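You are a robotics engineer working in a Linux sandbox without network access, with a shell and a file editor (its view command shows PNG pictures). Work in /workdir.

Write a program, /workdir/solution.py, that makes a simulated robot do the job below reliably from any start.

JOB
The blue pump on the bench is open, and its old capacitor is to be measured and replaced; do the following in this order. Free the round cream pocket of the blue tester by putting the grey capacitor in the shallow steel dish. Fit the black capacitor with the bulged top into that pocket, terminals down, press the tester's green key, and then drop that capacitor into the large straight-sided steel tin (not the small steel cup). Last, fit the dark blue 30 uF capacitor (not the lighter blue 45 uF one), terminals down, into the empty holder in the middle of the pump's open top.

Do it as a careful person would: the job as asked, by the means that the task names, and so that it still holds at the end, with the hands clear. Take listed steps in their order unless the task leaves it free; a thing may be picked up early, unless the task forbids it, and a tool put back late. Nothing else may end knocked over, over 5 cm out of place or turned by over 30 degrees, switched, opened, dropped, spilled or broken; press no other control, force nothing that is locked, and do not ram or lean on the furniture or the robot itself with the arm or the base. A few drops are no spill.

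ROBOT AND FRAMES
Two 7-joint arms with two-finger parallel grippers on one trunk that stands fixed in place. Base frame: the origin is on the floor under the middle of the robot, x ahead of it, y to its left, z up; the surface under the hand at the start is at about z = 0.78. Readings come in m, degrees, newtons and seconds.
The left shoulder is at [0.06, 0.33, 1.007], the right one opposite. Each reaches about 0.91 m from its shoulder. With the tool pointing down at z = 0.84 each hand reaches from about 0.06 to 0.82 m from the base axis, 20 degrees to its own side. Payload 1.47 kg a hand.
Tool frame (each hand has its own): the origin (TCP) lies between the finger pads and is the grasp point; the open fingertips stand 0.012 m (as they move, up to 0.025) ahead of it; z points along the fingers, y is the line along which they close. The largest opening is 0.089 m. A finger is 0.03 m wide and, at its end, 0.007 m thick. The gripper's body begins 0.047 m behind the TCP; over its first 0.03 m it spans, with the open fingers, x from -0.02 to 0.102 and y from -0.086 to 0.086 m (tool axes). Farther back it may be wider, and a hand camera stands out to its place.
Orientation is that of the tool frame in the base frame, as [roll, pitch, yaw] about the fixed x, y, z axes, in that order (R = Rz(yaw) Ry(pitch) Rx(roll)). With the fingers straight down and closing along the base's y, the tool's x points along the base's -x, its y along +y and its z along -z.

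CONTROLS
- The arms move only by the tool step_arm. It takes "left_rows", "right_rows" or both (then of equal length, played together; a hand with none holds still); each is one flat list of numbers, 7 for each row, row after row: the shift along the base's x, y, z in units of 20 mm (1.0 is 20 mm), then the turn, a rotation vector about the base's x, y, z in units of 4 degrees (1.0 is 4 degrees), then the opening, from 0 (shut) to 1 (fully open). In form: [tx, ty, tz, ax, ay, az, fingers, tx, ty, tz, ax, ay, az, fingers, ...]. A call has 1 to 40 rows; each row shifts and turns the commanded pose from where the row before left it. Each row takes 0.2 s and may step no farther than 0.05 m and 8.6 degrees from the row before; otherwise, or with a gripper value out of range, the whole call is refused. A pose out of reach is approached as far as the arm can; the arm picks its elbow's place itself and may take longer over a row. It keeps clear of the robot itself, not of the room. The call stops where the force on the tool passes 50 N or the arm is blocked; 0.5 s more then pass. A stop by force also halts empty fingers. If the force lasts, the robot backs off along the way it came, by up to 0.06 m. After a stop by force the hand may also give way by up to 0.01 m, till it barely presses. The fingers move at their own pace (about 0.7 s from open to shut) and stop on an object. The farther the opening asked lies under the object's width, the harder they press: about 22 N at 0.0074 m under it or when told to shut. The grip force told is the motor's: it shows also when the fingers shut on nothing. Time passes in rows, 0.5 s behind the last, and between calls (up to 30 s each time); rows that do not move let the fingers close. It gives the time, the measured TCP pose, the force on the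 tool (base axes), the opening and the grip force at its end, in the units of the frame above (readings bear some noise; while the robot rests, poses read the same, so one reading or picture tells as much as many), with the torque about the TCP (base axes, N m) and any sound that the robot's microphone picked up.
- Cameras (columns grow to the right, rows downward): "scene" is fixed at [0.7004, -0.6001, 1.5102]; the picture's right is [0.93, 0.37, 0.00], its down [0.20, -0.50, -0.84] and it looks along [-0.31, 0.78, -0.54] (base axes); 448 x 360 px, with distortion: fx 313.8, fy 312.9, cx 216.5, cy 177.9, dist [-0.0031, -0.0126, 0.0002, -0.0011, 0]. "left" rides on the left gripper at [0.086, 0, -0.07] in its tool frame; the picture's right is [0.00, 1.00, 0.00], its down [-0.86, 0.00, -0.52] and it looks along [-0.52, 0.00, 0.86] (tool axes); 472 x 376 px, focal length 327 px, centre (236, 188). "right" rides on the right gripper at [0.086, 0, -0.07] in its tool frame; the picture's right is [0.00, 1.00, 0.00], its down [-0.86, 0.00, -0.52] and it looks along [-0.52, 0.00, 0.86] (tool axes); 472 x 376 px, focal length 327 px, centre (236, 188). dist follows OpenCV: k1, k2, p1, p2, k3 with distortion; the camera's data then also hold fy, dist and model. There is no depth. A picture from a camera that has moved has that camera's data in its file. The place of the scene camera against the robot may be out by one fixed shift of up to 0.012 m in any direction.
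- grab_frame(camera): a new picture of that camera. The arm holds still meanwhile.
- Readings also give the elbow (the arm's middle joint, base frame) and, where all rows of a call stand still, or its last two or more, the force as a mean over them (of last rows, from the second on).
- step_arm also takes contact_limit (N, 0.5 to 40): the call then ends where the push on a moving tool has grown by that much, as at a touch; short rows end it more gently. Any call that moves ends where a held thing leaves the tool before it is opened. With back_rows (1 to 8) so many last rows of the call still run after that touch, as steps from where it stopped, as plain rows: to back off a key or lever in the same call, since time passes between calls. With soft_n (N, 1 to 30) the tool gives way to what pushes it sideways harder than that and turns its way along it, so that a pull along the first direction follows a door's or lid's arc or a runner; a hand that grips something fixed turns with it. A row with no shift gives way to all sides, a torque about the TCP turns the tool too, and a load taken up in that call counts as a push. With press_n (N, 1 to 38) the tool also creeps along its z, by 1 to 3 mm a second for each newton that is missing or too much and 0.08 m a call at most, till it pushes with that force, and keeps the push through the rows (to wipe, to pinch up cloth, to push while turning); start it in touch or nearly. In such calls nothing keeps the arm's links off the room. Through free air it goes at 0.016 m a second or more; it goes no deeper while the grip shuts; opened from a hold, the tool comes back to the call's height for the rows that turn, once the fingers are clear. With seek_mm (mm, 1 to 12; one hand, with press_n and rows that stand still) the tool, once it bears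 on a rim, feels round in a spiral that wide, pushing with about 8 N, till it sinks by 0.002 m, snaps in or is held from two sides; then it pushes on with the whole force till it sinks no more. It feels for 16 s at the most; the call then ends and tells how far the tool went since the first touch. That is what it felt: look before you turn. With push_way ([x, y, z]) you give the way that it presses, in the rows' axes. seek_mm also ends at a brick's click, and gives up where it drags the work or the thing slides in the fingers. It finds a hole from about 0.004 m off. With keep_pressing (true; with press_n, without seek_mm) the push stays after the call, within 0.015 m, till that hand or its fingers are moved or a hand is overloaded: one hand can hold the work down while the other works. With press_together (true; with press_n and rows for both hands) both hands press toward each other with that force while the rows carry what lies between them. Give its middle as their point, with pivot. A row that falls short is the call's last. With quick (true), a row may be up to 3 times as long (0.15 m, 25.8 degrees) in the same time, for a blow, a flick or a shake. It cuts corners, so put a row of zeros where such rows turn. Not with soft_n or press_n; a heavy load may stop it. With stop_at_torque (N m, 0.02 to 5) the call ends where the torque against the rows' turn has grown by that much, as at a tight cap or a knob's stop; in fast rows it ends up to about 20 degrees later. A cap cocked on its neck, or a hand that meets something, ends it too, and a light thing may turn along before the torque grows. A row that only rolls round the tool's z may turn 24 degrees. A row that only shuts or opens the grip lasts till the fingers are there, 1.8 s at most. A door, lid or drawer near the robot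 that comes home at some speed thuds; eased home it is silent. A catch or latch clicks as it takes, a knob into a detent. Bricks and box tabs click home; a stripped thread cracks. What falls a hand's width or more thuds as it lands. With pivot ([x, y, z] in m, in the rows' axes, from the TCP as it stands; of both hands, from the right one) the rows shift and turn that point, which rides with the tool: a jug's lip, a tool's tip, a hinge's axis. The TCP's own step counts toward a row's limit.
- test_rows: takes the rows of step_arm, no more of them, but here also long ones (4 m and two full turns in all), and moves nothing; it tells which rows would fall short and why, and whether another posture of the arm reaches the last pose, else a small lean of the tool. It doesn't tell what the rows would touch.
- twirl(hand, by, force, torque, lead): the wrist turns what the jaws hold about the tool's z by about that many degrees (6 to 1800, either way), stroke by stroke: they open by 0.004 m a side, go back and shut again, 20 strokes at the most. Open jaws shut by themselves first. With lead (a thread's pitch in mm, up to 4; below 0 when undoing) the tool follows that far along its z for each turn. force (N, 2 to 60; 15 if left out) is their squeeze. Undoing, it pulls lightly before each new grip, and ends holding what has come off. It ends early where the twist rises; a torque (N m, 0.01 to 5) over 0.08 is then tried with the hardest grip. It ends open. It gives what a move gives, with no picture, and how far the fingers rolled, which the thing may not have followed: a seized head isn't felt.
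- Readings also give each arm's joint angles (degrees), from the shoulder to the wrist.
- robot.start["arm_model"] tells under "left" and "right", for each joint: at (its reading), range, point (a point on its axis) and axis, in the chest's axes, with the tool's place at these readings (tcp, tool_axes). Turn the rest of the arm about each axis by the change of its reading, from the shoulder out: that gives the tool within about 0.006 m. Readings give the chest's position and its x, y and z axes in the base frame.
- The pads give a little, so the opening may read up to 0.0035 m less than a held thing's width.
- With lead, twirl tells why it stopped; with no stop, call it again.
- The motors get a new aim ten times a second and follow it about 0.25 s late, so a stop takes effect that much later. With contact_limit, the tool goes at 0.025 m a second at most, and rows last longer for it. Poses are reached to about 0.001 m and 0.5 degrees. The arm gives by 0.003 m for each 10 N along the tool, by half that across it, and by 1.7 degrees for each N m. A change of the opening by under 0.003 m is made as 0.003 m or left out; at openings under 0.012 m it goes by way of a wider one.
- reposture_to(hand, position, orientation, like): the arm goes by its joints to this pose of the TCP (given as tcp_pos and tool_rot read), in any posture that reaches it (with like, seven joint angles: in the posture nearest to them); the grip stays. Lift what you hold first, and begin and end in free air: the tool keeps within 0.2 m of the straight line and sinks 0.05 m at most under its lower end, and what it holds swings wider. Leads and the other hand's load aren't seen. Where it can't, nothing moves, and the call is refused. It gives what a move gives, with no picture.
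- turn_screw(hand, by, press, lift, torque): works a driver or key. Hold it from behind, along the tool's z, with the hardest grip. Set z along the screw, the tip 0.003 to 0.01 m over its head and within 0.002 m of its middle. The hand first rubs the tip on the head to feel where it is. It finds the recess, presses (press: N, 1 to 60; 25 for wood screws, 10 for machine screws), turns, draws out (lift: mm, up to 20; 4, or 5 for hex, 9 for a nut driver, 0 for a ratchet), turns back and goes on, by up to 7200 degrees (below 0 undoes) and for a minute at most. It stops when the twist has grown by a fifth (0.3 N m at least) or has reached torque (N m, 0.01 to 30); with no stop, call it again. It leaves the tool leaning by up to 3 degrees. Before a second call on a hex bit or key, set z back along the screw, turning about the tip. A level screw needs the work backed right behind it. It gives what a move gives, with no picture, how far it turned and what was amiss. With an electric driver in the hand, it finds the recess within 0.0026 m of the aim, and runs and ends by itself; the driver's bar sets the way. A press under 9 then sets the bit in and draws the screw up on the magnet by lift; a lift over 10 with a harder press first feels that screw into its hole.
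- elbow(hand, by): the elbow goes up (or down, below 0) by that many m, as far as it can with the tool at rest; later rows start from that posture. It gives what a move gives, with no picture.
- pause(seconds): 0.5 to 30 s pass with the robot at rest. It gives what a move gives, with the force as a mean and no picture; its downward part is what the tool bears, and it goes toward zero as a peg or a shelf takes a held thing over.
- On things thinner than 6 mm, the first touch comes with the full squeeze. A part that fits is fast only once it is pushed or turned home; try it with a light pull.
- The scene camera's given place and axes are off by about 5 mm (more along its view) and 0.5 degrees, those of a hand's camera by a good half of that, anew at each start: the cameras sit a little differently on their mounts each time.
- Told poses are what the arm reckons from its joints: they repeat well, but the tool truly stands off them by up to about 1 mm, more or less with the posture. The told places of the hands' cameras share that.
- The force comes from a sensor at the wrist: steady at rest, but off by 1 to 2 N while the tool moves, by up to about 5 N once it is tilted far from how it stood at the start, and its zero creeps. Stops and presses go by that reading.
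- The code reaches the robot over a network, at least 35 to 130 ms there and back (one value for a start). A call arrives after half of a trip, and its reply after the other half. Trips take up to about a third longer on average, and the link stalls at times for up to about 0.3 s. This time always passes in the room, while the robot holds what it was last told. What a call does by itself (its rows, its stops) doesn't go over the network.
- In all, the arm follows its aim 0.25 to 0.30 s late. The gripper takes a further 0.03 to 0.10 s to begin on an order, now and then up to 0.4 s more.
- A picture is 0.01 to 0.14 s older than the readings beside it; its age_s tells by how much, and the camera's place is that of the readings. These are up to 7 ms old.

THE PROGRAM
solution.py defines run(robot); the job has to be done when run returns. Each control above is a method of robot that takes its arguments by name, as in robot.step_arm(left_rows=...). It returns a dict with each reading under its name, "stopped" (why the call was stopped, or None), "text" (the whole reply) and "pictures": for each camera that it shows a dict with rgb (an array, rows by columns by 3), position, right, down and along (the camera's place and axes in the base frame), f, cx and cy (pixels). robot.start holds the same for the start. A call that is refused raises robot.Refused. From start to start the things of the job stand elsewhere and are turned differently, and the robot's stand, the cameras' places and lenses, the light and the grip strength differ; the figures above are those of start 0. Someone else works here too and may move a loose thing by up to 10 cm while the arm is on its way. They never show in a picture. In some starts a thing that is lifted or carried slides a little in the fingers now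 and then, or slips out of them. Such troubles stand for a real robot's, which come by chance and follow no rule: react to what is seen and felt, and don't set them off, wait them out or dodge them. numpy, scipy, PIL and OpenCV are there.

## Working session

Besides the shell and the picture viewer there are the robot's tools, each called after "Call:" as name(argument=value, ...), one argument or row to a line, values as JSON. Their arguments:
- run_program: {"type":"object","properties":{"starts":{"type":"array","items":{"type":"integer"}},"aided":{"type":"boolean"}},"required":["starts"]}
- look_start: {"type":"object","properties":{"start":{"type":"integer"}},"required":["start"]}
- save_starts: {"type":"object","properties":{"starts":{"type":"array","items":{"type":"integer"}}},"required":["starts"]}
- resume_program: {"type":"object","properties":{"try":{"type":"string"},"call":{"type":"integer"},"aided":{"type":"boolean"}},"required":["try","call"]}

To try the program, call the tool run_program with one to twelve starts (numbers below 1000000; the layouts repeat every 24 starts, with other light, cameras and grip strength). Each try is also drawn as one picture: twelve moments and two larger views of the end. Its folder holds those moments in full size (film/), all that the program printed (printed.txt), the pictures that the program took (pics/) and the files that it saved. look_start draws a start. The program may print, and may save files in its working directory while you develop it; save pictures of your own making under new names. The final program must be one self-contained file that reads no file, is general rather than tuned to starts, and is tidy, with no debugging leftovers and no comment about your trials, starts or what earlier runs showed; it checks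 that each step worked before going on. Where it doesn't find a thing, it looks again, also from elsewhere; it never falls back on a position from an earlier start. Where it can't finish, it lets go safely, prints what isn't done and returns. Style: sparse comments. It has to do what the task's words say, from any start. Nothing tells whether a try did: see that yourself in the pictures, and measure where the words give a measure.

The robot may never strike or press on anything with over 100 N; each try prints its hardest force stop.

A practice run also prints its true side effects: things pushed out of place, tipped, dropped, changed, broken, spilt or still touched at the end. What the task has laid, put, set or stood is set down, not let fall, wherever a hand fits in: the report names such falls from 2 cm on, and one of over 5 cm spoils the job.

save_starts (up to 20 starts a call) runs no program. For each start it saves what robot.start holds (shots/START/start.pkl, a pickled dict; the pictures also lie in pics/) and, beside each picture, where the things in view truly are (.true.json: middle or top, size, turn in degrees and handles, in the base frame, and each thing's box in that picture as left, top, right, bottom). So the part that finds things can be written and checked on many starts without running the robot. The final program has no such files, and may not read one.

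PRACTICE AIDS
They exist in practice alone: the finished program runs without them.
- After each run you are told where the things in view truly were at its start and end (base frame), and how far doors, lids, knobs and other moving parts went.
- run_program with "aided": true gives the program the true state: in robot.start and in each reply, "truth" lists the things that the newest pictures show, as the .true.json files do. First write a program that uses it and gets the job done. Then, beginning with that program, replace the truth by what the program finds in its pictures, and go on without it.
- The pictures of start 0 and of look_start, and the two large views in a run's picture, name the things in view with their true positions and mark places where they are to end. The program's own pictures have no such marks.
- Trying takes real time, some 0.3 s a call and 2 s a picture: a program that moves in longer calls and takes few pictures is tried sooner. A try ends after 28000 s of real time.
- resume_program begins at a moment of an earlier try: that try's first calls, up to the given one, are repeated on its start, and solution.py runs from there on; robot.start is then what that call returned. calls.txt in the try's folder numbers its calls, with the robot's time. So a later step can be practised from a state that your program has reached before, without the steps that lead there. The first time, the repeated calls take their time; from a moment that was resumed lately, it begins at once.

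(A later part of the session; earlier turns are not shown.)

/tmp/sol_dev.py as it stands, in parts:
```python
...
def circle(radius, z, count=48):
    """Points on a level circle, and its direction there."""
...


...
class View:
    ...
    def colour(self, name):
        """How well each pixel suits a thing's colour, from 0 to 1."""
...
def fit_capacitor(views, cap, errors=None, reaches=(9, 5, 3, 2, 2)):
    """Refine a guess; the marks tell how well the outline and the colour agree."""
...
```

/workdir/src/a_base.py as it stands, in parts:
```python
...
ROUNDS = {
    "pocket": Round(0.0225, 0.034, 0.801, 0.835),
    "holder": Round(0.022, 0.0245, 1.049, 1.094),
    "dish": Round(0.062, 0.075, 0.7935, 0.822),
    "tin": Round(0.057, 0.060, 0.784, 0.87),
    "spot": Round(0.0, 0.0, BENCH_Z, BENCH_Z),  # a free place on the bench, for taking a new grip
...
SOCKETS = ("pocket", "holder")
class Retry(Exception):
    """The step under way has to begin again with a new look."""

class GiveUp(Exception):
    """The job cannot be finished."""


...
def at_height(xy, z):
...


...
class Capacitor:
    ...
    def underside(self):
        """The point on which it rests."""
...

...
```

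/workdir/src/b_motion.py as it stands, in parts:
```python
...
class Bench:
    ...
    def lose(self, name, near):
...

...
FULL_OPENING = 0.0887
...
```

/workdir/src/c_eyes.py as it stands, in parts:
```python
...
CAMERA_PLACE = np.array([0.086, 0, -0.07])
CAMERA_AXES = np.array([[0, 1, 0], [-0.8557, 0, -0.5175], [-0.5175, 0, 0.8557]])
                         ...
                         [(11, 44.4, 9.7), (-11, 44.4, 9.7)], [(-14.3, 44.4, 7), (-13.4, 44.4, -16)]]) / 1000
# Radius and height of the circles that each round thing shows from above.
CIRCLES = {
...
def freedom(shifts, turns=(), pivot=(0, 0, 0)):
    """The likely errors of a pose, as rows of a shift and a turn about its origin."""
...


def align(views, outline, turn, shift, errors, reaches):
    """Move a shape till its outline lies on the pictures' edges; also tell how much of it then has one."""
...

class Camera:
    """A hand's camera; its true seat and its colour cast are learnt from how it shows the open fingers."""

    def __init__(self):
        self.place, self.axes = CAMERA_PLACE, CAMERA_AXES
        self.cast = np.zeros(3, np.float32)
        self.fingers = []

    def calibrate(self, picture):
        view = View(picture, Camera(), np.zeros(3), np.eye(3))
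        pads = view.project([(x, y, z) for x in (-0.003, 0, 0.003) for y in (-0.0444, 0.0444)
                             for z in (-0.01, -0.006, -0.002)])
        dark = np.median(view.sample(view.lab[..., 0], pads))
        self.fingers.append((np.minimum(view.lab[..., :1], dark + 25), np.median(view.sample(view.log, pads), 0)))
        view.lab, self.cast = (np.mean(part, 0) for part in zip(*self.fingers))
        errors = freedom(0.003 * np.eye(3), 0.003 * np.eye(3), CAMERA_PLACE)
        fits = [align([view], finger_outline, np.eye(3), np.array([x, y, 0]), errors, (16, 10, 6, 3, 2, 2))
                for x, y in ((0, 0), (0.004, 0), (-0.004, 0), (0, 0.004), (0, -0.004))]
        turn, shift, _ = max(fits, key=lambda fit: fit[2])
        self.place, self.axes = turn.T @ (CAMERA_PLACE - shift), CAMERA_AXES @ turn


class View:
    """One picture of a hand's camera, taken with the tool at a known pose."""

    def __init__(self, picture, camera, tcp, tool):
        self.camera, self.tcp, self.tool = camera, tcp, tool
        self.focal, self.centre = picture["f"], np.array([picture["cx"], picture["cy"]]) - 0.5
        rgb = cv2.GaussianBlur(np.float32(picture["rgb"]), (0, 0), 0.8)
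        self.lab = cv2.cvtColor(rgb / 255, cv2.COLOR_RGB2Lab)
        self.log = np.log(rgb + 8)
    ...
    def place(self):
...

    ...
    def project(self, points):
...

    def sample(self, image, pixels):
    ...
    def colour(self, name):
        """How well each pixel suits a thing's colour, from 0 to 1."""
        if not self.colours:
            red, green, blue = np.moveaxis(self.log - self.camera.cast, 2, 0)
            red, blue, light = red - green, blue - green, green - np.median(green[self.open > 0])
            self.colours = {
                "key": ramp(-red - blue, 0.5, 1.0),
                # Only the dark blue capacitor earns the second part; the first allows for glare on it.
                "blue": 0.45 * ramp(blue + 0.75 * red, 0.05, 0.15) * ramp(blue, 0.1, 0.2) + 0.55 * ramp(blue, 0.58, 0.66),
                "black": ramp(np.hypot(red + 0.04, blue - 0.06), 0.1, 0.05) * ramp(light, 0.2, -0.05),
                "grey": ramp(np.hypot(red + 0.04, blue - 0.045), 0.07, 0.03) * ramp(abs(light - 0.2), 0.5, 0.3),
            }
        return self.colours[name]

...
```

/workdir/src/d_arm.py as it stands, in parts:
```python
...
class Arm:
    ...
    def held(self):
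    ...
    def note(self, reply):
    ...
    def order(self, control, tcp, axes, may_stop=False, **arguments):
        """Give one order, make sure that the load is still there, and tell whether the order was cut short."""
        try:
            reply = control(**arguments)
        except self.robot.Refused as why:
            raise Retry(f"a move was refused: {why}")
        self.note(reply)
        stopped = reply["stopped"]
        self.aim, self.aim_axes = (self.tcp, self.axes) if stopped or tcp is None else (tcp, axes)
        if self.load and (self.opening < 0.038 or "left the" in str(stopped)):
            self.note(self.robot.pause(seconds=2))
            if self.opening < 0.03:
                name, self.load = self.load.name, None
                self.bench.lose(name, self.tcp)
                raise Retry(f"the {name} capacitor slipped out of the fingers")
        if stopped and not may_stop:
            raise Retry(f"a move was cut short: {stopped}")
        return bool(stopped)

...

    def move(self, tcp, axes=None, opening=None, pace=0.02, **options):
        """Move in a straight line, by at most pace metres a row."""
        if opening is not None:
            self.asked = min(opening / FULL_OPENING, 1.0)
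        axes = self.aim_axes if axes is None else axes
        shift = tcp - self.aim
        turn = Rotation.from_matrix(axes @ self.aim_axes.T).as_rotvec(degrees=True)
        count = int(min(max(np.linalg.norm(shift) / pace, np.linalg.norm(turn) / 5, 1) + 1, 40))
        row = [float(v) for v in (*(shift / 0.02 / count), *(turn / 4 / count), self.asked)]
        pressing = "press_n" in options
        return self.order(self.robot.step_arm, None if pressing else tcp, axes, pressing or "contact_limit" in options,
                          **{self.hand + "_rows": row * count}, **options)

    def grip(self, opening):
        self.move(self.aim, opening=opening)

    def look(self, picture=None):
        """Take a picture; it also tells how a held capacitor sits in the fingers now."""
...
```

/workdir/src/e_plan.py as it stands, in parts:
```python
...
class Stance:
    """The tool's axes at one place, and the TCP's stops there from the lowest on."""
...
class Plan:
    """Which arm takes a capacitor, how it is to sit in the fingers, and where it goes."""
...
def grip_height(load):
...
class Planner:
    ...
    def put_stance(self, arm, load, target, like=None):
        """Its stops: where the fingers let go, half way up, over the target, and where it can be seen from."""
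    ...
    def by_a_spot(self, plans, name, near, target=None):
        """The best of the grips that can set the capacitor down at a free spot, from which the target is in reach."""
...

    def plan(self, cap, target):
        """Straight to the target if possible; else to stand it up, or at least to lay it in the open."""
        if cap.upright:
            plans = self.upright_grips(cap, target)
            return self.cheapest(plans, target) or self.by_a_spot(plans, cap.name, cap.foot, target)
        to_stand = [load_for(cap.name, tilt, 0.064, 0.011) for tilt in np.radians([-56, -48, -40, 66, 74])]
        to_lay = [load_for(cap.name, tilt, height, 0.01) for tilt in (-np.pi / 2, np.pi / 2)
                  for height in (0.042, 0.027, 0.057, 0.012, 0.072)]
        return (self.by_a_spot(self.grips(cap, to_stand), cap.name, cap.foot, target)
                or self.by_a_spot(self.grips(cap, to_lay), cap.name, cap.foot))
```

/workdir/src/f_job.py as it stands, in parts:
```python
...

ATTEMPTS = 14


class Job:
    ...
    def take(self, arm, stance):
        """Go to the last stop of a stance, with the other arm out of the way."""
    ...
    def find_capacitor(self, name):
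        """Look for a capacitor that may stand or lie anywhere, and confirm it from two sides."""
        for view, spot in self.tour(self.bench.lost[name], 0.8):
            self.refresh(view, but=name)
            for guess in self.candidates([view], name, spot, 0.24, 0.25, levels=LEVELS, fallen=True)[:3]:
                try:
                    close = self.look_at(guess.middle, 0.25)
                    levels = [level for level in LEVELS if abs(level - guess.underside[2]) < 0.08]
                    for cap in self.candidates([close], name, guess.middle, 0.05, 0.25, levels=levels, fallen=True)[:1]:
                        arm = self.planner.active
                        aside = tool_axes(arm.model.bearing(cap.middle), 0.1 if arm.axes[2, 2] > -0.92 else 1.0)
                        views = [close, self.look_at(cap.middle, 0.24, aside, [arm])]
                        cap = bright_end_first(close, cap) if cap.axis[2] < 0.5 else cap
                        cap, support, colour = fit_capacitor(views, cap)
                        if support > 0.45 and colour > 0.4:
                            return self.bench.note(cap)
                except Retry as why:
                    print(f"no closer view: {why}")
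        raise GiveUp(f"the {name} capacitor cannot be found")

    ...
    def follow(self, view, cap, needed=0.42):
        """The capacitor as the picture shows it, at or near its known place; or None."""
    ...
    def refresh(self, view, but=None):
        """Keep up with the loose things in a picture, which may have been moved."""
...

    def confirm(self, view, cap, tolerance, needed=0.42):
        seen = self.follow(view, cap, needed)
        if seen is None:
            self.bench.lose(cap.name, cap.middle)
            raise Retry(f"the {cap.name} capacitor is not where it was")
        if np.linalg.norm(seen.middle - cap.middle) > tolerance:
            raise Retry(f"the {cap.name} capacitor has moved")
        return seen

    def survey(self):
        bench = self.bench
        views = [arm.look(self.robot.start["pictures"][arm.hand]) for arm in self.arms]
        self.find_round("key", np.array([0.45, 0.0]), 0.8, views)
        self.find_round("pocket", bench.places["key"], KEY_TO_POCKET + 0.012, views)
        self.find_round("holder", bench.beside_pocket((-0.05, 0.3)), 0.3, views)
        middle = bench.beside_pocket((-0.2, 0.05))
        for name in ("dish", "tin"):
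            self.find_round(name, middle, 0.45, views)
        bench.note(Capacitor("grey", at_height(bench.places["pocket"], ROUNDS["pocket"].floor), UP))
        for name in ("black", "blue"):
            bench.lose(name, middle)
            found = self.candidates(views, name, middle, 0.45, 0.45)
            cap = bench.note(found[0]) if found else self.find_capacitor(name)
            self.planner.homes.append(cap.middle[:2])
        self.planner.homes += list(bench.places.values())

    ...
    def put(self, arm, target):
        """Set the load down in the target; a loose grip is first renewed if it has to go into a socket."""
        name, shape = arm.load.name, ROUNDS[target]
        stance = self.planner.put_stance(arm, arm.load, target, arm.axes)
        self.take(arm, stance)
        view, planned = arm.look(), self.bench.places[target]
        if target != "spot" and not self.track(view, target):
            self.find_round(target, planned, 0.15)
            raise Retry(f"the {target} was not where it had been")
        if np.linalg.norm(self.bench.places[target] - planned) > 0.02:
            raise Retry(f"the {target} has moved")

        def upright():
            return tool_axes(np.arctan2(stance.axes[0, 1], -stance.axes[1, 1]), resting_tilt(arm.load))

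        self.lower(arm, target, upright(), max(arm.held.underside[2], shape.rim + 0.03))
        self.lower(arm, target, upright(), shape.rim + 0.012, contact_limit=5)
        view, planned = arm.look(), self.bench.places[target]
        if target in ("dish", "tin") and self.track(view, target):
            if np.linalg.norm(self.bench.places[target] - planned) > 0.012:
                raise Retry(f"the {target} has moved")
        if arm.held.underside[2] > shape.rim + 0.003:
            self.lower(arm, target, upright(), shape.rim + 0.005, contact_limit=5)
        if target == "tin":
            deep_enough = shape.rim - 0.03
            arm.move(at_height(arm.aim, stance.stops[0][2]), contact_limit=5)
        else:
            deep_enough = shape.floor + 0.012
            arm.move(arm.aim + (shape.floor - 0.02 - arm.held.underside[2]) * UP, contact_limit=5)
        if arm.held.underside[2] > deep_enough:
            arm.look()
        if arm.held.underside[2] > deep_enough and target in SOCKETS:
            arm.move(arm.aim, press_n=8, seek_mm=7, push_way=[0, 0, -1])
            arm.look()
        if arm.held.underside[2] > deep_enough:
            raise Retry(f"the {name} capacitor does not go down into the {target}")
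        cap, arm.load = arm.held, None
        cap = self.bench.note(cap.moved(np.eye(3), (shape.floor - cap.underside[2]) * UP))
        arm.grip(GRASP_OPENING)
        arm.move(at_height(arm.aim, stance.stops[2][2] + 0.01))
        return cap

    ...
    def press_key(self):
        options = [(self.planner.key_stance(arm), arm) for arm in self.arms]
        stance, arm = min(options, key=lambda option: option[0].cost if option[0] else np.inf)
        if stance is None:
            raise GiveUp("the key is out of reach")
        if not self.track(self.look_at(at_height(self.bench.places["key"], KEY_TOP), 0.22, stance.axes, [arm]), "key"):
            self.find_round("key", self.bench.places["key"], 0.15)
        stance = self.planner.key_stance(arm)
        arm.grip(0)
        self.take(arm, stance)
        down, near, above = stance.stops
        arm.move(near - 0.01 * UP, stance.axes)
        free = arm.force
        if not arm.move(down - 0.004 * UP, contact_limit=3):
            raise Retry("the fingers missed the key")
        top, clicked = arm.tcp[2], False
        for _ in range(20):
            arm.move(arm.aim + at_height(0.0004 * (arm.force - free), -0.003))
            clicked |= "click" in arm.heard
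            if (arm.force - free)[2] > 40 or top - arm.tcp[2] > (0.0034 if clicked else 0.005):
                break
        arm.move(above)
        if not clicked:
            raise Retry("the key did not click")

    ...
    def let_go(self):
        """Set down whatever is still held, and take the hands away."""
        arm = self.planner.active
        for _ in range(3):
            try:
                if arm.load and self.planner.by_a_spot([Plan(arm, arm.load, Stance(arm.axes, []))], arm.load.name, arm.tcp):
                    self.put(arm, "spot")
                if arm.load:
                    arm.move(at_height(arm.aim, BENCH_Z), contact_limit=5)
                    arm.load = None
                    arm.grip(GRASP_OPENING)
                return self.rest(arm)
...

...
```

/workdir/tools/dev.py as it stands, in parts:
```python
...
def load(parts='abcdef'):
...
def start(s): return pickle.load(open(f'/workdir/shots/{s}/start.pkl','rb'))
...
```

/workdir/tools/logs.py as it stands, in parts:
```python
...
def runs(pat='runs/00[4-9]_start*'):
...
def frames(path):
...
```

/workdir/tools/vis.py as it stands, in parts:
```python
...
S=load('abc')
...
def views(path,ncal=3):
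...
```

```bash
cd /workdir && python - <<'E'
p='/workdir/src/c_eyes.py'; s=open(p).read()
old=s[s.index("        errors = freedom(0.003 * np.eye(3), 0.003 * np.eye(3), CAMERA_PLACE)"):s.index("class View:")]
new='''        errors = freedom(0.003 * np.eye(3), 0.003 * np.eye(3), CAMERA_PLACE)
        guesses = 0.0045 * np.mgrid[-1:2, -2:3, -1:2].reshape(3, -1).T
        fits = [align([view], finger_outline, np.eye(3), guess, errors, (14, 8, 4, 2)) for guess in guesses]
        _, shift, _ = max(fits, key=lambda fit: fit[2])
        turn, shift, _ = align([view], finger_outline, np.eye(3), shift, errors, (5, 3, 2, 2))
        self.place, self.axes = turn.T @ (CAMERA_PLACE - shift), CAMERA_AXES @ turn


'''
s=s.replace(old,new)
open(p,'w').write(s)
E
cat > tools/t_cal2.py <<'E'
import sys; sys.path.insert(0,'tools')
from vis import *
rng=np.random.default_rng(int(sys.argv[1])); N=S.CAMERA_PLACE.copy()
pics=[(s,h,start(s)['pictures'][h]) for s in range(24) for h in('left','right')]
for p in runs('runs/01[0-9]_start*'):
    pics+=[(p[5:-8],f['cam'],f['pic']) for f in frames(p)[:3] if f['cam']!='scene' and f['i']==0]
bad=0;n=0;t=time.time()
for s,h,pic in pics[int(sys.argv[1])::2]:
    S.CAMERA_PLACE[:]=N; c=S.Camera(); c.calibrate(pic); ref=c.place.copy(); out=[]
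    for k in range(6):
        d=rng.normal(size=3); d*=rng.uniform(.007,.012)/np.linalg.norm(d)
        S.CAMERA_PLACE[:]=ref+d; c=S.Camera(); c.calibrate(pic); e=np.linalg.norm(c.place-ref)*1000; n+=1
        if e>.7: bad+=1; print(s,h,(ref-N)*1000,d*1000,round(e,1))
print(bad,n,(time.time()-t)/n)
E
python tools/t_cal2.py 0 & python tools/t_cal2.py 1; wait; python tools/t_cal.py 'runs/010_start24'
```

```text
0 right [4.26 2.61 1.01] [ 0.07 -2.48 11.64] 16.5
16 right [ 2.93 -0.61 -4.98] [11.03 -1.6  -3.69] 6.5
010_start27 left [ 3.11 -2.66 -3.79] [ 9.06  6.12 -0.71] 6.2
3 168 0.24160934487978616
8 left [-2.11  0.15 -1.22] [11.5  -0.54 -2.99] 6.2
8 left [-2.11  0.15 -1.22] [ -4.25  -3.93 -10.29] 6.2
2 168 0.28014745314915973
010_start24 l 7 last [ 2.66  5.34  5.28  0.12 -0.   -0.08] dev [0.1 0.  0.  0.  0.  0.  0. ]
010_start24 r 5 last [ 2.06  0.18 -2.9   0.02  0.   -0.02] dev [0.2 0.1 0.1 0.1 0. ]
```

```bash
cd /workdir && python - <<'E'
p='/workdir/src/c_eyes.py'; s=open(p).read()
old=s[s.index("class Camera:"):s.index("class View:")]
new='''class Camera:
    """A hand's camera; its true seat and its colour cast are learnt from how it shows the open fingers."""

    def __init__(self):
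        self.place, self.axes = CAMERA_PLACE, CAMERA_AXES
        self.fingers, self.casts = [], []

    def calibrate(self, picture):
        view = View(picture, Camera(), np.zeros(3), np.eye(3))
        dark = np.percentile(view.sample(view.lab[..., 0], view.project(PADS)), 35)
        self.fingers.append(np.minimum(view.lab[..., :1], dark + 25))
        view.lab = np.mean(self.fingers, 0)
        errors = freedom(0.003 * np.eye(3), 0.003 * np.eye(3), CAMERA_PLACE)
        guesses = 0.0045 * np.mgrid[-2:3, -2:3, -2:3].reshape(3, -1).T
        fits = [align([view], finger_outline, np.eye(3), guess, errors, (14, 8, 4, 2)) for guess in guesses]
        _, shift, _ = max(fits, key=lambda fit: fit[2])
        turn, shift, _ = align([view], finger_outline, np.eye(3), shift, errors, (5, 3, 2, 2))
        self.place, self.axes = turn.T @ (CAMERA_PLACE - shift), CAMERA_AXES @ turn
        self.casts.append(np.median(view.sample(view.log, view.project(PADS @ turn.T + shift)), 0))


'''
s=s.replace(old,new)
s=s.replace("self.log - self.camera.cast","self.log - np.mean(self.camera.casts, 0)")
s=s.replace("# Radius and height of the circles","PADS = np.array([(x, y, z) for x in (-3, 0, 3) for y in (-44.4, 44.4) for z in (-10, -6, -2)]) / 1000\n# Radius and height of the circles")
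open(p,'w').write(s)
E
sed -n 55,60p runs/010_start28/calls.txt | cut -c1-200
cat > solution.py <<'E'
def run(robot):
    def show(r): print(r['time_s'],r['right_tcp_pos'],r['right_tool_rot'],r['right_wrist_force'],r['stopped'],r.get('heard'),r['text'][-260:].replace('\n',' | '))
    show(robot.start)
    for n in (30,36):
        show(robot.step_arm(right_rows=[0]*7*3,press_n=n,push_way=[0,0,-1]))
    show(robot.step_arm(right_rows=[0,0,.5,0,0,0,0]*4))
E
```

```text
55 79.7 s step_arm
56 80.8 s reposture_to
57 82.1 s step_arm
58 83.5 s step_arm
59 84.5 s step_arm
60 85.4 s step_arm
```

Call:
resume_program(
  try="runs/010_start28",
  call=58,
)

```text
start 28: the program ran to its end; ended at 87 s after 3 calls; force stops 0; side effects: none; picture: runs/011_start28/film.png
truly, at the start (base frame, m): grey used capacitor middle [0.85, -0.035, 0.843], turned -90.0 degrees; nut dish middle [0.524, -0.199, 0.801], turned 116.0 degrees; bulged capacitor middle [0.633, -0.024, 0.825], turned 35.0 degrees; pocket of the capacitor tester top [0.85, -0.035, 0.801], turned -90.0 degrees; green test key middle [0.85, -0.13, 0.836], slid to -0.0 (shut 0.0, open 0.004); scrap tin middle [0.464, 0.341, 0.825], turned 167.0 degrees; new dark blue thirty microfarad capacitor middle [0.524, 0.125, 0.822], turned 65.0 degrees; blue pump capacitor holder top [0.75, 0.29, 1.049], turned -90.0 degrees
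truly, at the end (base frame, m): grey used capacitor middle [0.524, -0.2, 0.836], turned -89.0 degrees; nut dish middle [0.524, -0.199, 0.801], turned 116.0 degrees; bulged capacitor middle [0.851, -0.035, 0.846], turned 25.0 degrees; pocket of the capacitor tester top [0.85, -0.035, 0.801], turned -90.0 degrees; green test key middle [0.85, -0.13, 0.836], slid to -0.0 (shut 0.0, open 0.004); scrap tin middle [0.464, 0.341, 0.825], turned 167.0 degrees; new dark blue thirty microfarad capacitor middle [0.524, 0.125, 0.822], turned 65.0 degrees; blue pump capacitor holder top [0.75, 0.29, 1.049], turned -90.0 degrees; oil pot middle [1.0, -0.2, 0.82], turned -90.0 degrees; oil jug middle [0.998, -0.05, 0.838], turned -90.0 degrees; orange breaker lever middle [1.046, -0.26, 0.982], turned to -32.0 degrees (shut -32.0, open 32.0); blue pump plug middle [1.044, 0.05, 0.95], turned -90.0 degrees; blue pump cord middle [0.796, 0.141, 0.923]; right bench drawer middle [0.593, 0.077, 0.647], slid to 0.0 (shut 0.0, open 0.33); blue submersible pump middle [0.748, 0.251, 0.947], turned -90.0 degrees; blue pump impeller middle [0.75, 0.29, 0.807], turned to 0.0 degrees (shut 0.0, open 360.0)
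truly, parts that move: green test key slides from 0 (shut) to 4 (open) mm: -0 at the start, -0 to 2.9 on the way, -0 at the end; orange breaker lever turns from -32 (shut) to 32 (open) degrees: -32 at the start, -32 to -32 on the way, -32 at the end; blue pump impeller turns from 0 (shut) to 360 (open) degrees: 0 at the start, 0 to 0 on the way, 0 at the end; right bench drawer slides from 0 (shut) to 330 (open) mm: 0 at the start, 0 to 0 on the way, 0 at the end
83.5 [0.8454, -0.1307, 0.8702] [-179.8, -40.0, 13.9] [0.0, -0.3, 0.3] stopped in row 2 (right hand): the force on the tool changed by as much as was asked; the commanded pose now lies on the row's line, as far along as the tool got None t position: [0.0002, -0.0, 1.0069] | chest axes: [[1.0, 0.0, 0.0], [0.0, 1.0, 0.0], [0.0, 0.0, 1.0]] | stopped in row 2 (right hand): the force on the tool changed by as much as was asked; the commanded pose now lies on the row's line, as far along as the tool got
84.7 [0.8459, -0.1306, 0.8691] [-180.0, -41.0, 14.1] [-6.2, -1.9, 15.5] None None gles: [14.3, 53.7, -0.1, 71.3, -0.1, 13.9, 0.3] | right_elbow: [0.319, -0.264, 1.1378] | right joints allow a turn about the tool's z of: [210.0, -210.0] | chest position: [-0.0003, -0.0, 1.0069] | chest axes: [[1.0, 0.0, 0.0006], [0.0, 1.0, 0.0], [-0.0006, 0.0, 1.0]]
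85.8 [0.8478, -0.13, 0.8665] [180.0, -41.7, 14.1] [-13.6, -3.8, 28.0] None click  54.3, 0.0, 71.1, -0.2, 12.9, 0.3] | right_elbow: [0.3201, -0.2641, 1.135] | right joints allow a turn about the tool's z of: [210.0, -210.0] | chest position: [-0.0008, 0.0, 1.0071] | chest axes: [[1.0, 0.0, 0.0011], [0.0, 1.0, 0.0], [-0.0011, 0.0, 1.0]] | heard: click
87.2 [0.8451, -0.1314, 0.8757] [-180.0, -40.0, 14.1] [-0.1, -0.3, -0.3] None None joint angles: [14.2, 52.9, 0.0, 70.9, -0.2, 16.1, 0.3] | right_elbow: [0.3172, -0.2649, 1.142] | right joints allow a turn about the tool's z of: [210.0, -210.0] | chest position: [0.0002, -0.0, 1.0071] | chest axes: [[1.0, 0.0, 0.0], [0.0, 1.0, 0.0], [0.0, 0.0, 1.0]]
```

```bash
cd /workdir && cat > solution.py <<'E'
def run(robot):
    def show(r): print(r['time_s'],r['right_tcp_pos'],r['right_tool_rot'],r['right_wrist_force'],r['stopped'],r.get('heard'))
    for way,n,rows in (([0,0,-1],36,12),([-.25,-.06,-1],36,12),([-.15,-.04,-1],38,12)):
        show(robot.step_arm(right_rows=[0]*7*rows,press_n=n,push_way=way))
        show(robot.pause(seconds=1))
        r=robot.step_arm(right_rows=[0,0,.5,0,0,0,0]*5); show(r)
        p=r['right_tcp_pos']; d=[(a-b)/.02/3 for a,b in zip((.8454,-.1307,.875),p)]
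        show(robot.step_arm(right_rows=(d+[0,0,0,0])*3))
        show(robot.step_arm(right_rows=[0,0,-.25,0,0,0,0]*3,contact_limit=3))
E
```

```text
(no output)
```

Call:
resume_program(
  try="runs/010_start28",
  call=58,
)

```text
start 28: the program ran to its end; ended at 110 s after 15 calls; force stops 0; side effects: test key is still touched; picture: runs/012_start28/film.png
truly, at the start (base frame, m): grey used capacitor middle [0.85, -0.035, 0.843], turned -90.0 degrees; nut dish middle [0.524, -0.199, 0.801], turned 116.0 degrees; bulged capacitor middle [0.633, -0.024, 0.825], turned 35.0 degrees; pocket of the capacitor tester top [0.85, -0.035, 0.801], turned -90.0 degrees; green test key middle [0.85, -0.13, 0.836], slid to -0.0 (shut 0.0, open 0.004); scrap tin middle [0.464, 0.341, 0.825], turned 167.0 degrees; new dark blue thirty microfarad capacitor middle [0.524, 0.125, 0.822], turned 65.0 degrees; blue pump capacitor holder top [0.75, 0.29, 1.049], turned -90.0 degrees
truly, at the end (base frame, m): grey used capacitor middle [0.524, -0.2, 0.836], turned -89.0 degrees; nut dish middle [0.524, -0.199, 0.801], turned 116.0 degrees; bulged capacitor middle [0.851, -0.035, 0.846], turned 25.0 degrees; pocket of the capacitor tester top [0.85, -0.035, 0.801], turned -90.0 degrees; green test key middle [0.85, -0.13, 0.836], slid to -0.0 (shut 0.0, open 0.004); scrap tin middle [0.464, 0.341, 0.825], turned 167.0 degrees; new dark blue thirty microfarad capacitor middle [0.524, 0.125, 0.822], turned 65.0 degrees; blue pump capacitor holder top [0.75, 0.29, 1.049], turned -90.0 degrees; oil pot middle [1.0, -0.2, 0.82], turned -90.0 degrees; oil jug middle [0.998, -0.05, 0.838], turned -90.0 degrees; orange breaker lever middle [1.046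, -0.26, 0.982], turned to -32.0 degrees (shut -32.0, open 32.0); blue pump plug middle [1.044, 0.05, 0.95], turned -90.0 degrees; blue pump cord middle [0.796, 0.141, 0.923]; right bench drawer middle [0.593, 0.077, 0.647], slid to 0.0 (shut 0.0, open 0.33); blue submersible pump middle [0.748, 0.251, 0.947], turned -90.0 degrees
truly, parts that move: green test key slides from 0 (shut) to 4 (open) mm: -0 at the start, -0 to 0.3 on the way, -0 at the end; orange breaker lever turns from -32 (shut) to 32 (open) degrees: -32 at the start, -32 to -32 on the way, -32 at the end; right bench drawer slides from 0 (shut) to 330 (open) mm: 0 at the start, 0 to 0 on the way, 0 at the end
87.0 [0.8491, -0.1302, 0.8695] [-180.0, -42.6, 14.1] [-7.5, -2.0, 12.2] stopped in row 12 (right hand): the arm was blocked (hand on something outside); the commanded pose is now the measured one click
88.5 [0.849, -0.1304, 0.8698] [-180.0, -42.6, 14.1] [-3.2, -1.3, 6.8] None None
90.1 [0.8489, -0.1303, 0.9138] [180.0, -42.3, 14.1] [0.0, -0.3, -0.4] None None
91.2 [0.8461, -0.1307, 0.8763] [179.9, -42.5, 14.2] [-0.2, -0.1, -0.2] None None
92.5 [0.8462, -0.1309, 0.8703] [180.0, -42.4, 14.1] [-0.1, -0.2, 0.5] stopped in row 3 (right hand): the force on the tool changed by as much as was asked; the commanded pose now lies on the row's line, as far along as the tool got None
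95.9 [0.8445, -0.1311, 0.8695] [179.9, -46.8, 14.2] [-3.3, -1.2, 6.2] stopped in row 12 (right hand): the arm was blocked (hand on something outside); the commanded pose is now the measured one click
97.5 [0.8448, -0.131, 0.8693] [179.9, -46.8, 14.2] [-3.0, -1.2, 6.0] None None
99.0 [0.8445, -0.1317, 0.9137] [179.9, -46.5, 14.2] [-0.6, -0.5, -0.3] None None
100.2 [0.8456, -0.1304, 0.8765] [179.8, -46.6, 14.2] [0.0, -0.3, -0.1] None None
101.4 [0.8453, -0.1302, 0.8696] [179.9, -46.5, 14.2] [-0.2, -0.6, 0.1] stopped in row 3 (right hand): the force on the tool changed by as much as was asked; the commanded pose now lies on the row's line, as far along as the tool got None
104.8 [0.8451, -0.1308, 0.869] [179.8, -50.5, 14.2] [-3.8, -1.5, 6.9] stopped in row 12 (right hand): the arm was blocked (hand on something outside); the commanded pose is now the measured one click
106.4 [0.8455, -0.1307, 0.8688] [179.8, -50.6, 14.2] [-3.0, -1.2, 6.0] None None
107.9 [0.8452, -0.1307, 0.9124] [179.8, -50.2, 14.2] [0.1, -0.2, -0.2] None None
109.1 [0.8453, -0.1304, 0.8762] [179.8, -50.3, 14.2] [0.0, -0.5, 0.0] None None
110.3 [0.8459, -0.1304, 0.869] [179.8, -50.2, 14.2] [0.2, -0.2, 0.3] stopped in row 3 (right hand): the force on the tool changed by as much as was asked; the commanded pose now lies on the row's line, as far along as the tool got None
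```

```bash
cd /workdir && for d in runs/00[4679]_* runs/010_*; do grep -h "click" $d/trace.txt 2>/dev/null | head -1 | sed "s#^#$d #" | cut -c1-160; done
```

```text
runs/006_start1 77 95.8 work/press_key/move r [0.655, -0.2292, 0.8676] [-180.0, -21.5, 9.7] F [-1.1, 0.1, 24.5] o 0.0 18.8  {'heard': 'click'}
runs/006_start16 71 88.8 work/press_key/move r [0.4233, -0.7034, 0.8668] [179.8, -20.6, -45.6] F [-2.5, 1.3, 16.5] o 0.0 21.9  {'heard': 'click'}
runs/006_start2 74 89.6 work/press_key/move l [0.7995, 0.1202, 0.8681] [179.0, -32.3, 14.6] F [-0.2, 0.4, 18.3] o 0.0 21.8  {'heard': 'click'}
runs/006_start21 72 83.8 work/press_key/move r [0.6553, -0.6242, 0.8665] [180.0, -20.7, -26.3] F [-2.3, 1.2, 17.3] o 0.0 19.1  {'heard': 'click'}
runs/006_start3 71 92.0 work/press_key/move l [0.7076, 0.1148, 0.8645] [-179.7, -10.7, -33.1] F [0.4, -0.1, 13.4] o 0.0 14.9  {'heard': 'click'}
runs/006_start5 70 85.1 work/press_key/move r [0.6546, -0.2293, 0.8661] [179.8, -21.0, 9.9] F [-1.3, -1.0, 19.6] o 0.0 22.1  {'heard': 'click'}
runs/007_start10 69 83.5 work/press_key/move r [0.6546, -0.1282, 0.8666] [179.9, -20.7, 18.9] F [-1.9, 0.1, 14.0] o 0.0 22.4  {'heard': 'click'}
runs/007_start11 68 87.8 work/press_key/move r [0.7049, -0.3796, 0.8673] [179.8, -20.8, 10.5] F [-2.1, -0.1, 13.9] o 0.0 22.1  {'heard': 'click'}
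runs/007_start12 71 81.8 work/press_key/move r [0.7049, -0.1792, 0.867] [179.9, -21.2, 13.1] F [-0.9, 0.2, 19.7] o 0.0 13.8  {'heard': 'click'}
runs/007_start13 70 80.8 work/press_key/move r [0.7539, -0.5274, 0.8674] [179.5, -20.6, 28.8] F [-1.4, 0.6, 15.7] o 0.0 22.1  {'heard': 'click'}
runs/007_start6 70 87.6 work/press_key/move r [0.7041, 0.0226, 0.8657] [179.8, -21.2, 28.9] F [0.0, -1.4, 13.6] o 0.0 22.1  {'heard': 'click'}
runs/007_start7 76 91.9 work/press_key/move l [0.7543, 0.0706, 0.8673] [178.9, -21.6, 9.8] F [-1.6, 1.1, 25.7] o 0.0 15.6  {'heard': 'click'}
runs/007_start8 89 98.2 work/press_key/move l [0.7079, 0.1149, 0.8659] [-179.8, -10.6, -33.2] F [-3.3, 0.9, 16.8] o 0.0 22.3  {'heard': 'click'}
runs/007_start9 92 102.1 work/press_key/move r [0.6542, -0.1281, 0.8667] [179.9, -21.1, 18.6] F [-2.2, -0.1, 21.1] o 0.0 20.7  {'heard': 'click'}
runs/009_start25 62 97.1 press_key/move/order r [0.6549, -0.2285, 0.8674] [-179.8, -21.1, 9.6] F [-2.4, 0.0, 22.0] o 0.0 16.3  {'heard': 'click'}
runs/010_start24 88 131.5 press_key/move/order l [0.6596, -0.0336, 0.865] [179.8, -11.0, -31.3] F [-1.5, 0.7, 19.9] o 0.0 22.0  {'heard': 'click'}
runs/010_start26 66 92.3 press_key/move/order l [0.7991, 0.1196, 0.8675] [178.7, -32.9, 14.6] F [-1.1, -0.2, 27.2] o 0.0 21.9  {'heard': 'click'}
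runs/010_start27 60 88.3 press_key/move/order l [0.709, 0.1148, 0.8643] [-179.7, -10.4, -33.0] F [-2.3, 0.8, 14.3] o 0.0 20.5  {'heard': 'click'}
runs/010_start28 70 95.1 press_key/move/order r [0.8441, -0.1306, 0.8669] [-179.8, -42.6, 13.9] F [-2.3, -1.1, 26.6] o 0.0 20.3  {'heard': 'click'}
```

```bash
cd /workdir && cat > solution.py <<'E'
import numpy as np
def run(robot):
    def show(r): print(r['time_s'],r['right_tcp_pos'],r['right_tool_rot'],r['right_wrist_force'],str(r['stopped'])[:60],r.get('heard'))
    r=robot.start; out=np.array([np.cos(.243),np.sin(.243)])
    for k in range(16):
        F=np.array(r['right_wrist_force']); d=.0004*(F[:2]+.3*(F[2]+3)*out)
        r=robot.step_arm(right_rows=[d[0]/.04,d[1]/.04,-.003/.04,0,0,0,0]*2); show(r)
        if r['stopped']: break
    show(robot.step_arm(right_rows=[0,0,.5,0,0,0,0]*7))
E
```

```text
(no output)
```

Call:
resume_program(
  try="runs/010_start28",
  call=58,
)

```text
start 28: the program ran to its end; ended at 100 s after 15 calls; force stops 0; side effects: none; picture: runs/013_start28/film.png
truly, at the start (base frame, m): grey used capacitor middle [0.85, -0.035, 0.843], turned -90.0 degrees; nut dish middle [0.524, -0.199, 0.801], turned 116.0 degrees; bulged capacitor middle [0.633, -0.024, 0.825], turned 35.0 degrees; pocket of the capacitor tester top [0.85, -0.035, 0.801], turned -90.0 degrees; green test key middle [0.85, -0.13, 0.836], slid to -0.0 (shut 0.0, open 0.004); scrap tin middle [0.464, 0.341, 0.825], turned 167.0 degrees; new dark blue thirty microfarad capacitor middle [0.524, 0.125, 0.822], turned 65.0 degrees; blue pump capacitor holder top [0.75, 0.29, 1.049], turned -90.0 degrees
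truly, at the end (base frame, m): grey used capacitor middle [0.524, -0.2, 0.836], turned -89.0 degrees; nut dish middle [0.524, -0.199, 0.801], turned 116.0 degrees; bulged capacitor middle [0.851, -0.035, 0.846], turned 25.0 degrees; pocket of the capacitor tester top [0.85, -0.035, 0.801], turned -90.0 degrees; green test key middle [0.85, -0.13, 0.836], slid to -0.0 (shut 0.0, open 0.004); scrap tin middle [0.464, 0.341, 0.825], turned 167.0 degrees; new dark blue thirty microfarad capacitor middle [0.524, 0.125, 0.822], turned 65.0 degrees; blue pump capacitor holder top [0.75, 0.29, 1.049], turned -90.0 degrees; oil jug middle [0.998, -0.05, 0.838], turned -90.0 degrees; oil pot middle [1.0, -0.2, 0.82], turned -90.0 degrees; orange breaker lever middle [1.046, -0.26, 0.982], turned to -32.0 degrees (shut -32.0, open 32.0); blue pump plug middle [1.044, 0.05, 0.95], turned -90.0 degrees; blue pump cord middle [0.796, 0.141, 0.923]; blue submersible pump middle [0.748, 0.251, 0.947], turned -90.0 degrees; right bench drawer middle [0.593, 0.077, 0.647], slid to 0.0 (shut 0.0, open 0.33)
truly, parts that move: green test key slides from 0 (shut) to 4 (open) mm: -0 at the start, -0 to 3.3 on the way, -0 at the end; orange breaker lever turns from -32 (shut) to 32 (open) degrees: -32 at the start, -32 to -32 on the way, -32 at the end; right bench drawer slides from 0 (shut) to 330 (open) mm: 0 at the start, 0 to 0 on the way, 0 at the end
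84.5 [0.8455, -0.1306, 0.8701] [-179.8, -40.1, 13.9] [-1.2, -0.6, 3.4] None None
85.4 [0.8465, -0.1307, 0.87] [-179.7, -40.3, 13.9] [-1.9, -0.2, 5.6] None None
86.4 [0.8464, -0.1307, 0.8699] [-179.7, -40.4, 13.9] [-4.0, -0.5, 8.8] None None
87.4 [0.8468, -0.1306, 0.8698] [-179.8, -40.7, 13.9] [-3.2, -0.9, 11.2] None None
88.4 [0.8471, -0.1303, 0.8694] [-179.7, -40.7, 13.9] [-6.7, -1.2, 13.8] None None
89.4 [0.847, -0.1303, 0.869] [-179.8, -40.9, 13.9] [-6.7, -1.7, 15.3] None None
90.3 [0.8468, -0.1304, 0.8687] [-179.8, -41.2, 13.9] [-5.8, -1.9, 17.7] None None
91.3 [0.8467, -0.1304, 0.8683] [-179.8, -41.3, 13.9] [-7.1, -2.3, 19.8] None None
92.2 [0.8464, -0.1304, 0.8677] [-179.8, -41.4, 13.9] [-9.0, -2.8, 22.5] None None
93.2 [0.8463, -0.1305, 0.8673] [-179.7, -41.6, 13.9] [-9.4, -2.0, 24.1] None None
94.2 [0.8464, -0.1305, 0.8669] [-179.8, -41.9, 13.9] [-9.0, -2.4, 26.2] None click
95.1 [0.8463, -0.1305, 0.8664] [-179.8, -42.0, 13.9] [-11.2, -3.0, 28.9] None None
96.1 [0.8465, -0.1305, 0.866] [-179.7, -42.2, 13.9] [-11.4, -2.2, 30.5] None None
97.5 [0.847, -0.1309, 0.8687] [-179.7, -42.6, 13.9] [-8.2, -2.1, 13.5] stopped in row 2 (right hand): the arm was blocked (hand on  None
99.7 [0.847, -0.1311, 0.9344] [-179.7, -42.5, 13.9] [-0.2, -0.3, 0.1] None None
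```

```bash
cd /workdir && python - <<'E'
p='/workdir/src/f_job.py'; s=open(p).read()
old=s[s.index("        top, clicked = arm.tcp[2], False"):s.index("        arm.move(above)")]
new='''        pushes_since_click = None
        while pushes_since_click != 2 and np.linalg.norm(arm.aim - arm.tcp) < 0.036 and (arm.force - free)[2] < 38:
            push = arm.force - free
            if arm.move(arm.aim + at_height(0.0004 * (push + 0.45 * push[2] * arm.axes[:, 2]), -0.003), may_stop=True):
                break
'''
new='''        heard = []
        while len(heard) < 16 and "click" not in "".join(heard[:-2]) and np.linalg.norm(arm.aim - arm.tcp) < 0.036:
            push = arm.force - free
            aside = 0.0004 * (push + 0.45 * push[2] * arm.axes[:, 2])  # keeps the fingers from skidding
            blocked = push[2] > 38 or arm.move(arm.aim + at_height(aside, -0.003), may_stop=True)
            heard.append(arm.heard)
            if blocked:
                break
        if "click" not in "".join(heard):
            arm.move(arm.aim, rows=8, press_n=38, push_way=[0, 0, -1])
            heard.append(arm.heard)
'''
s=s.replace(old,new).replace('''        if not clicked:
''','''        if "click" not in "".join(heard):
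''')
s=s.replace('''        if cap.upright:
            self.confirm(arm.look(), seen, 0.006, 0.3)
''','''        there, support, _ = fit_capacitor([arm.look()], seen)
        if cap.upright and support > 0.45 and np.linalg.norm(there.middle - seen.middle) > 0.006:
            self.bench.note(there)
            raise Retry(f"the {cap.name} capacitor has moved")
''')
s=s.replace('''    def confirm(self, view, cap, tolerance, needed=0.42):
        seen = self.follow(view, cap, needed)''','''    def confirm(self, view, cap, tolerance):
        seen = self.follow(view, cap)''')
s=s.replace('''        """Set the load down in the target; a loose grip is first renewed if it has to go into a socket."""
        name, shape = arm.load.name, ROUNDS[target]
        stance = self.planner.put_stance(arm, arm.load, target, arm.axes)
        self.take(arm, stance)
''','''        """Set the load down in the target, and tell where it is then."""
        name, shape = arm.load.name, ROUNDS[target]
        stance = self.planner.put_stance(arm, arm.load, target, arm.axes)
        if stance is None:
            raise Regrip(f"the {target} is out of reach with this grip")
        self.take(arm, stance)
''')
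s=s.replace('''            raise Retry(f"the {name} capacitor does not go down into the {target}")''','''            raise Regrip(f"the {name} capacitor does not go down into the {target}")''')
s=s.replace('''        if arm.held.underside[2] > shape.rim + 0.003:
''','''        if target in SOCKETS and grip_height(arm.load) > LOOSE_GRIP:
            raise Regrip(f"the {name} capacitor has slid too far in the fingers")
        if arm.held.underside[2] > shape.rim + 0.003:
''')
s=s.replace('''ATTEMPTS = 14
''','''ATTEMPTS = 14
LOOSE_GRIP = 0.097  # held this far from its terminals, a capacitor dangles by its upper edge
''')
s=s.replace('''                self.refresh(view, but=name)
                self.confirm(view, cap, 0.1)
            except Retry as why:
                print(why)
''','''                self.refresh(view, but=name)
                if goal == "tin" and self.black_in_tin(view):
                    return self.bench.lose(name, cap.middle)
                self.confirm(view, cap, 0.1)
            except Retry as why:
                print(why)
                if isinstance(why, Regrip) and self.planner.spot_for(self.planner.active, target):
                    goal = "spot"
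''')
s=s.replace('''    def survey(self):''','''    def black_in_tin(self, view):
        mouth = np.vstack([circle(0.001 * r, ROUNDS["tin"].rim, r)[0] for r in range(3, 54, 5)])
        pixels = view.project(mouth + at_height(self.bench.places["tin"], 0))
        return np.mean(view.sample(view.colour("black") * view.open, pixels)) > 0.07

    def survey(self):''')
s=s.replace('''if arm.load and self.planner.by_a_spot([Plan(arm, arm.load, Stance(arm.axes, []))], arm.load.name, arm.tcp):''','''if arm.load and self.planner.spot_for(arm):''')
open(p,'w').write(s)

p='/workdir/src/e_plan.py'; s=open(p).read()
s=s.replace('''    def plan(self, cap, target):''','''    def spot_for(self, arm, target=None):
        return self.by_a_spot([Plan(arm, arm.load, Stance(arm.axes, []))], arm.load.name, arm.tcp, target)

    def plan(self, cap, target):''')
open(p,'w').write(s)

p='/workdir/src/a_base.py'; s=open(p).read()
s=s.replace('''class GiveUp(Exception):''','''class Regrip(Retry):
    """The load has to be set down and grasped anew."""


class GiveUp(Exception):''')
open(p,'w').write(s)

p='/workdir/src/d_arm.py'; s=open(p).read()
old=s[s.index("    def move(self"):s.index("    def grip(self")]
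new='''    def move(self, tcp, axes=None, opening=None, pace=0.02, rows=2, may_stop=False, **options):
        """Move in a straight line, by at most pace metres a row."""
        if opening is not None:
            self.asked = min(opening / FULL_OPENING, 1.0)
        axes = self.aim_axes if axes is None else axes
        shift = tcp - self.aim
        turn = Rotation.from_matrix(axes @ self.aim_axes.T).as_rotvec(degrees=True)
        rows = int(np.clip(max(np.linalg.norm(shift) / pace, np.linalg.norm(turn) / 5) + 1, rows, 40))
        row = [float(v) for v in (*(shift / 0.02 / rows), *(turn / 4 / rows), self.asked)]
        return self.order(self.robot.step_arm, tcp, axes, may_stop or bool(options),
                          **{self.hand + "_rows": row * rows}, **options)

'''
s=s.replace(old,new)
s=s.replace("if stopped or tcp is None else","if stopped or \"press_n\" in arguments else")
open(p,'w').write(s)
E
python - <<'E'
import sys; sys.path.insert(0,'tools')
from vis import *
for p in runs('runs/0[01][4679]_start*')+runs('runs/010_*'):
    F,c=views(p,1); out=[]
    for f in F:
        T=f['truth']
        if 'scrap tin' not in T: continue
        v=f['view']; tin=np.array(T['scrap tin']['centre']); 
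        if np.linalg.norm(v.tcp[:2]-tin[:2])>.02 or f['opening']<.05: continue
        mouth=np.vstack([S.circle(0.001*r,.87,r)[0] for r in range(3,54,5)])+S.at_height(tin,0)
        out.append(('in',round(float(np.mean(v.sample(v.colour('black')*v.open,v.project(mouth)))),2)))
    for f in F[:12]:
        T=f['truth']
        if 'scrap tin' not in T: continue
        v=f['view']; tin=np.array(T['scrap tin']['centre']); mouth=np.vstack([S.circle(0.001*r,.87,r)[0] for r in range(3,54,5)])+S.at_height(tin,0)
        if v.sample(v.open,v.project(mouth)).mean()>.8: out.append(round(float(np.mean(v.sample(v.colour('black')*v.open,v.project(mouth)))),2))
    print(p[5:-8],out)
E
```

```text
004_start0 [('in', 0.13), 0.01, 0.01]
004_start4 [('in', 0.15), 0.0, 0.0, 0.0]
006_start1 [('in', 0.11), 0.0, 0.0]
006_start16 [('in', 0.14), 0.0, 0.01]
006_start2 [('in', 0.13), 0.0, 0.0, 0.02]
006_start21 [('in', 0.2), 0.0, 0.02, 0.04]
006_start3 [('in', 0.15), 0.01, 0.0]
006_start5 [('in', 0.13), 0.01, 0.0, 0.0, 0.01]
007_start10 [('in', 0.11), 0.0, 0.0, 0.0]
007_start11 [('in', 0.14), 0.04, 0.03]
007_start12 [('in', 0.12), 0.0, 0.0, 0.0]
007_start13 [('in', 0.12), 0.0, 0.0, 0.0, 0.0]
007_start6 [('in', 0.15), 0.0, 0.0, 0.0]
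007_start7 [('in', 0.15), 0.0, 0.01]
007_start8 [('in', 0.15), 0.0, 0.01]
007_start9 [('in', 0.13), 0.0, 0.04, 0.08]
009_start24 []
009_start25 [('in', 0.12), 0.0]
009_start26 [0.0]
009_start27 [0.0]
010_start24 [('in', 0.14), 0.0]
010_start26 [('in', 0.12), 0.0]
010_start27 [('in', 0.16), 0.0]
010_start28 [('in', 0.12), 0.0]
```

```bash
cd /workdir && cat src/[a-f]_*.py tools/logger.py > solution.py && python -c "import ast;ast.parse(open('solution.py').read())"
```

```text
(no output)
```

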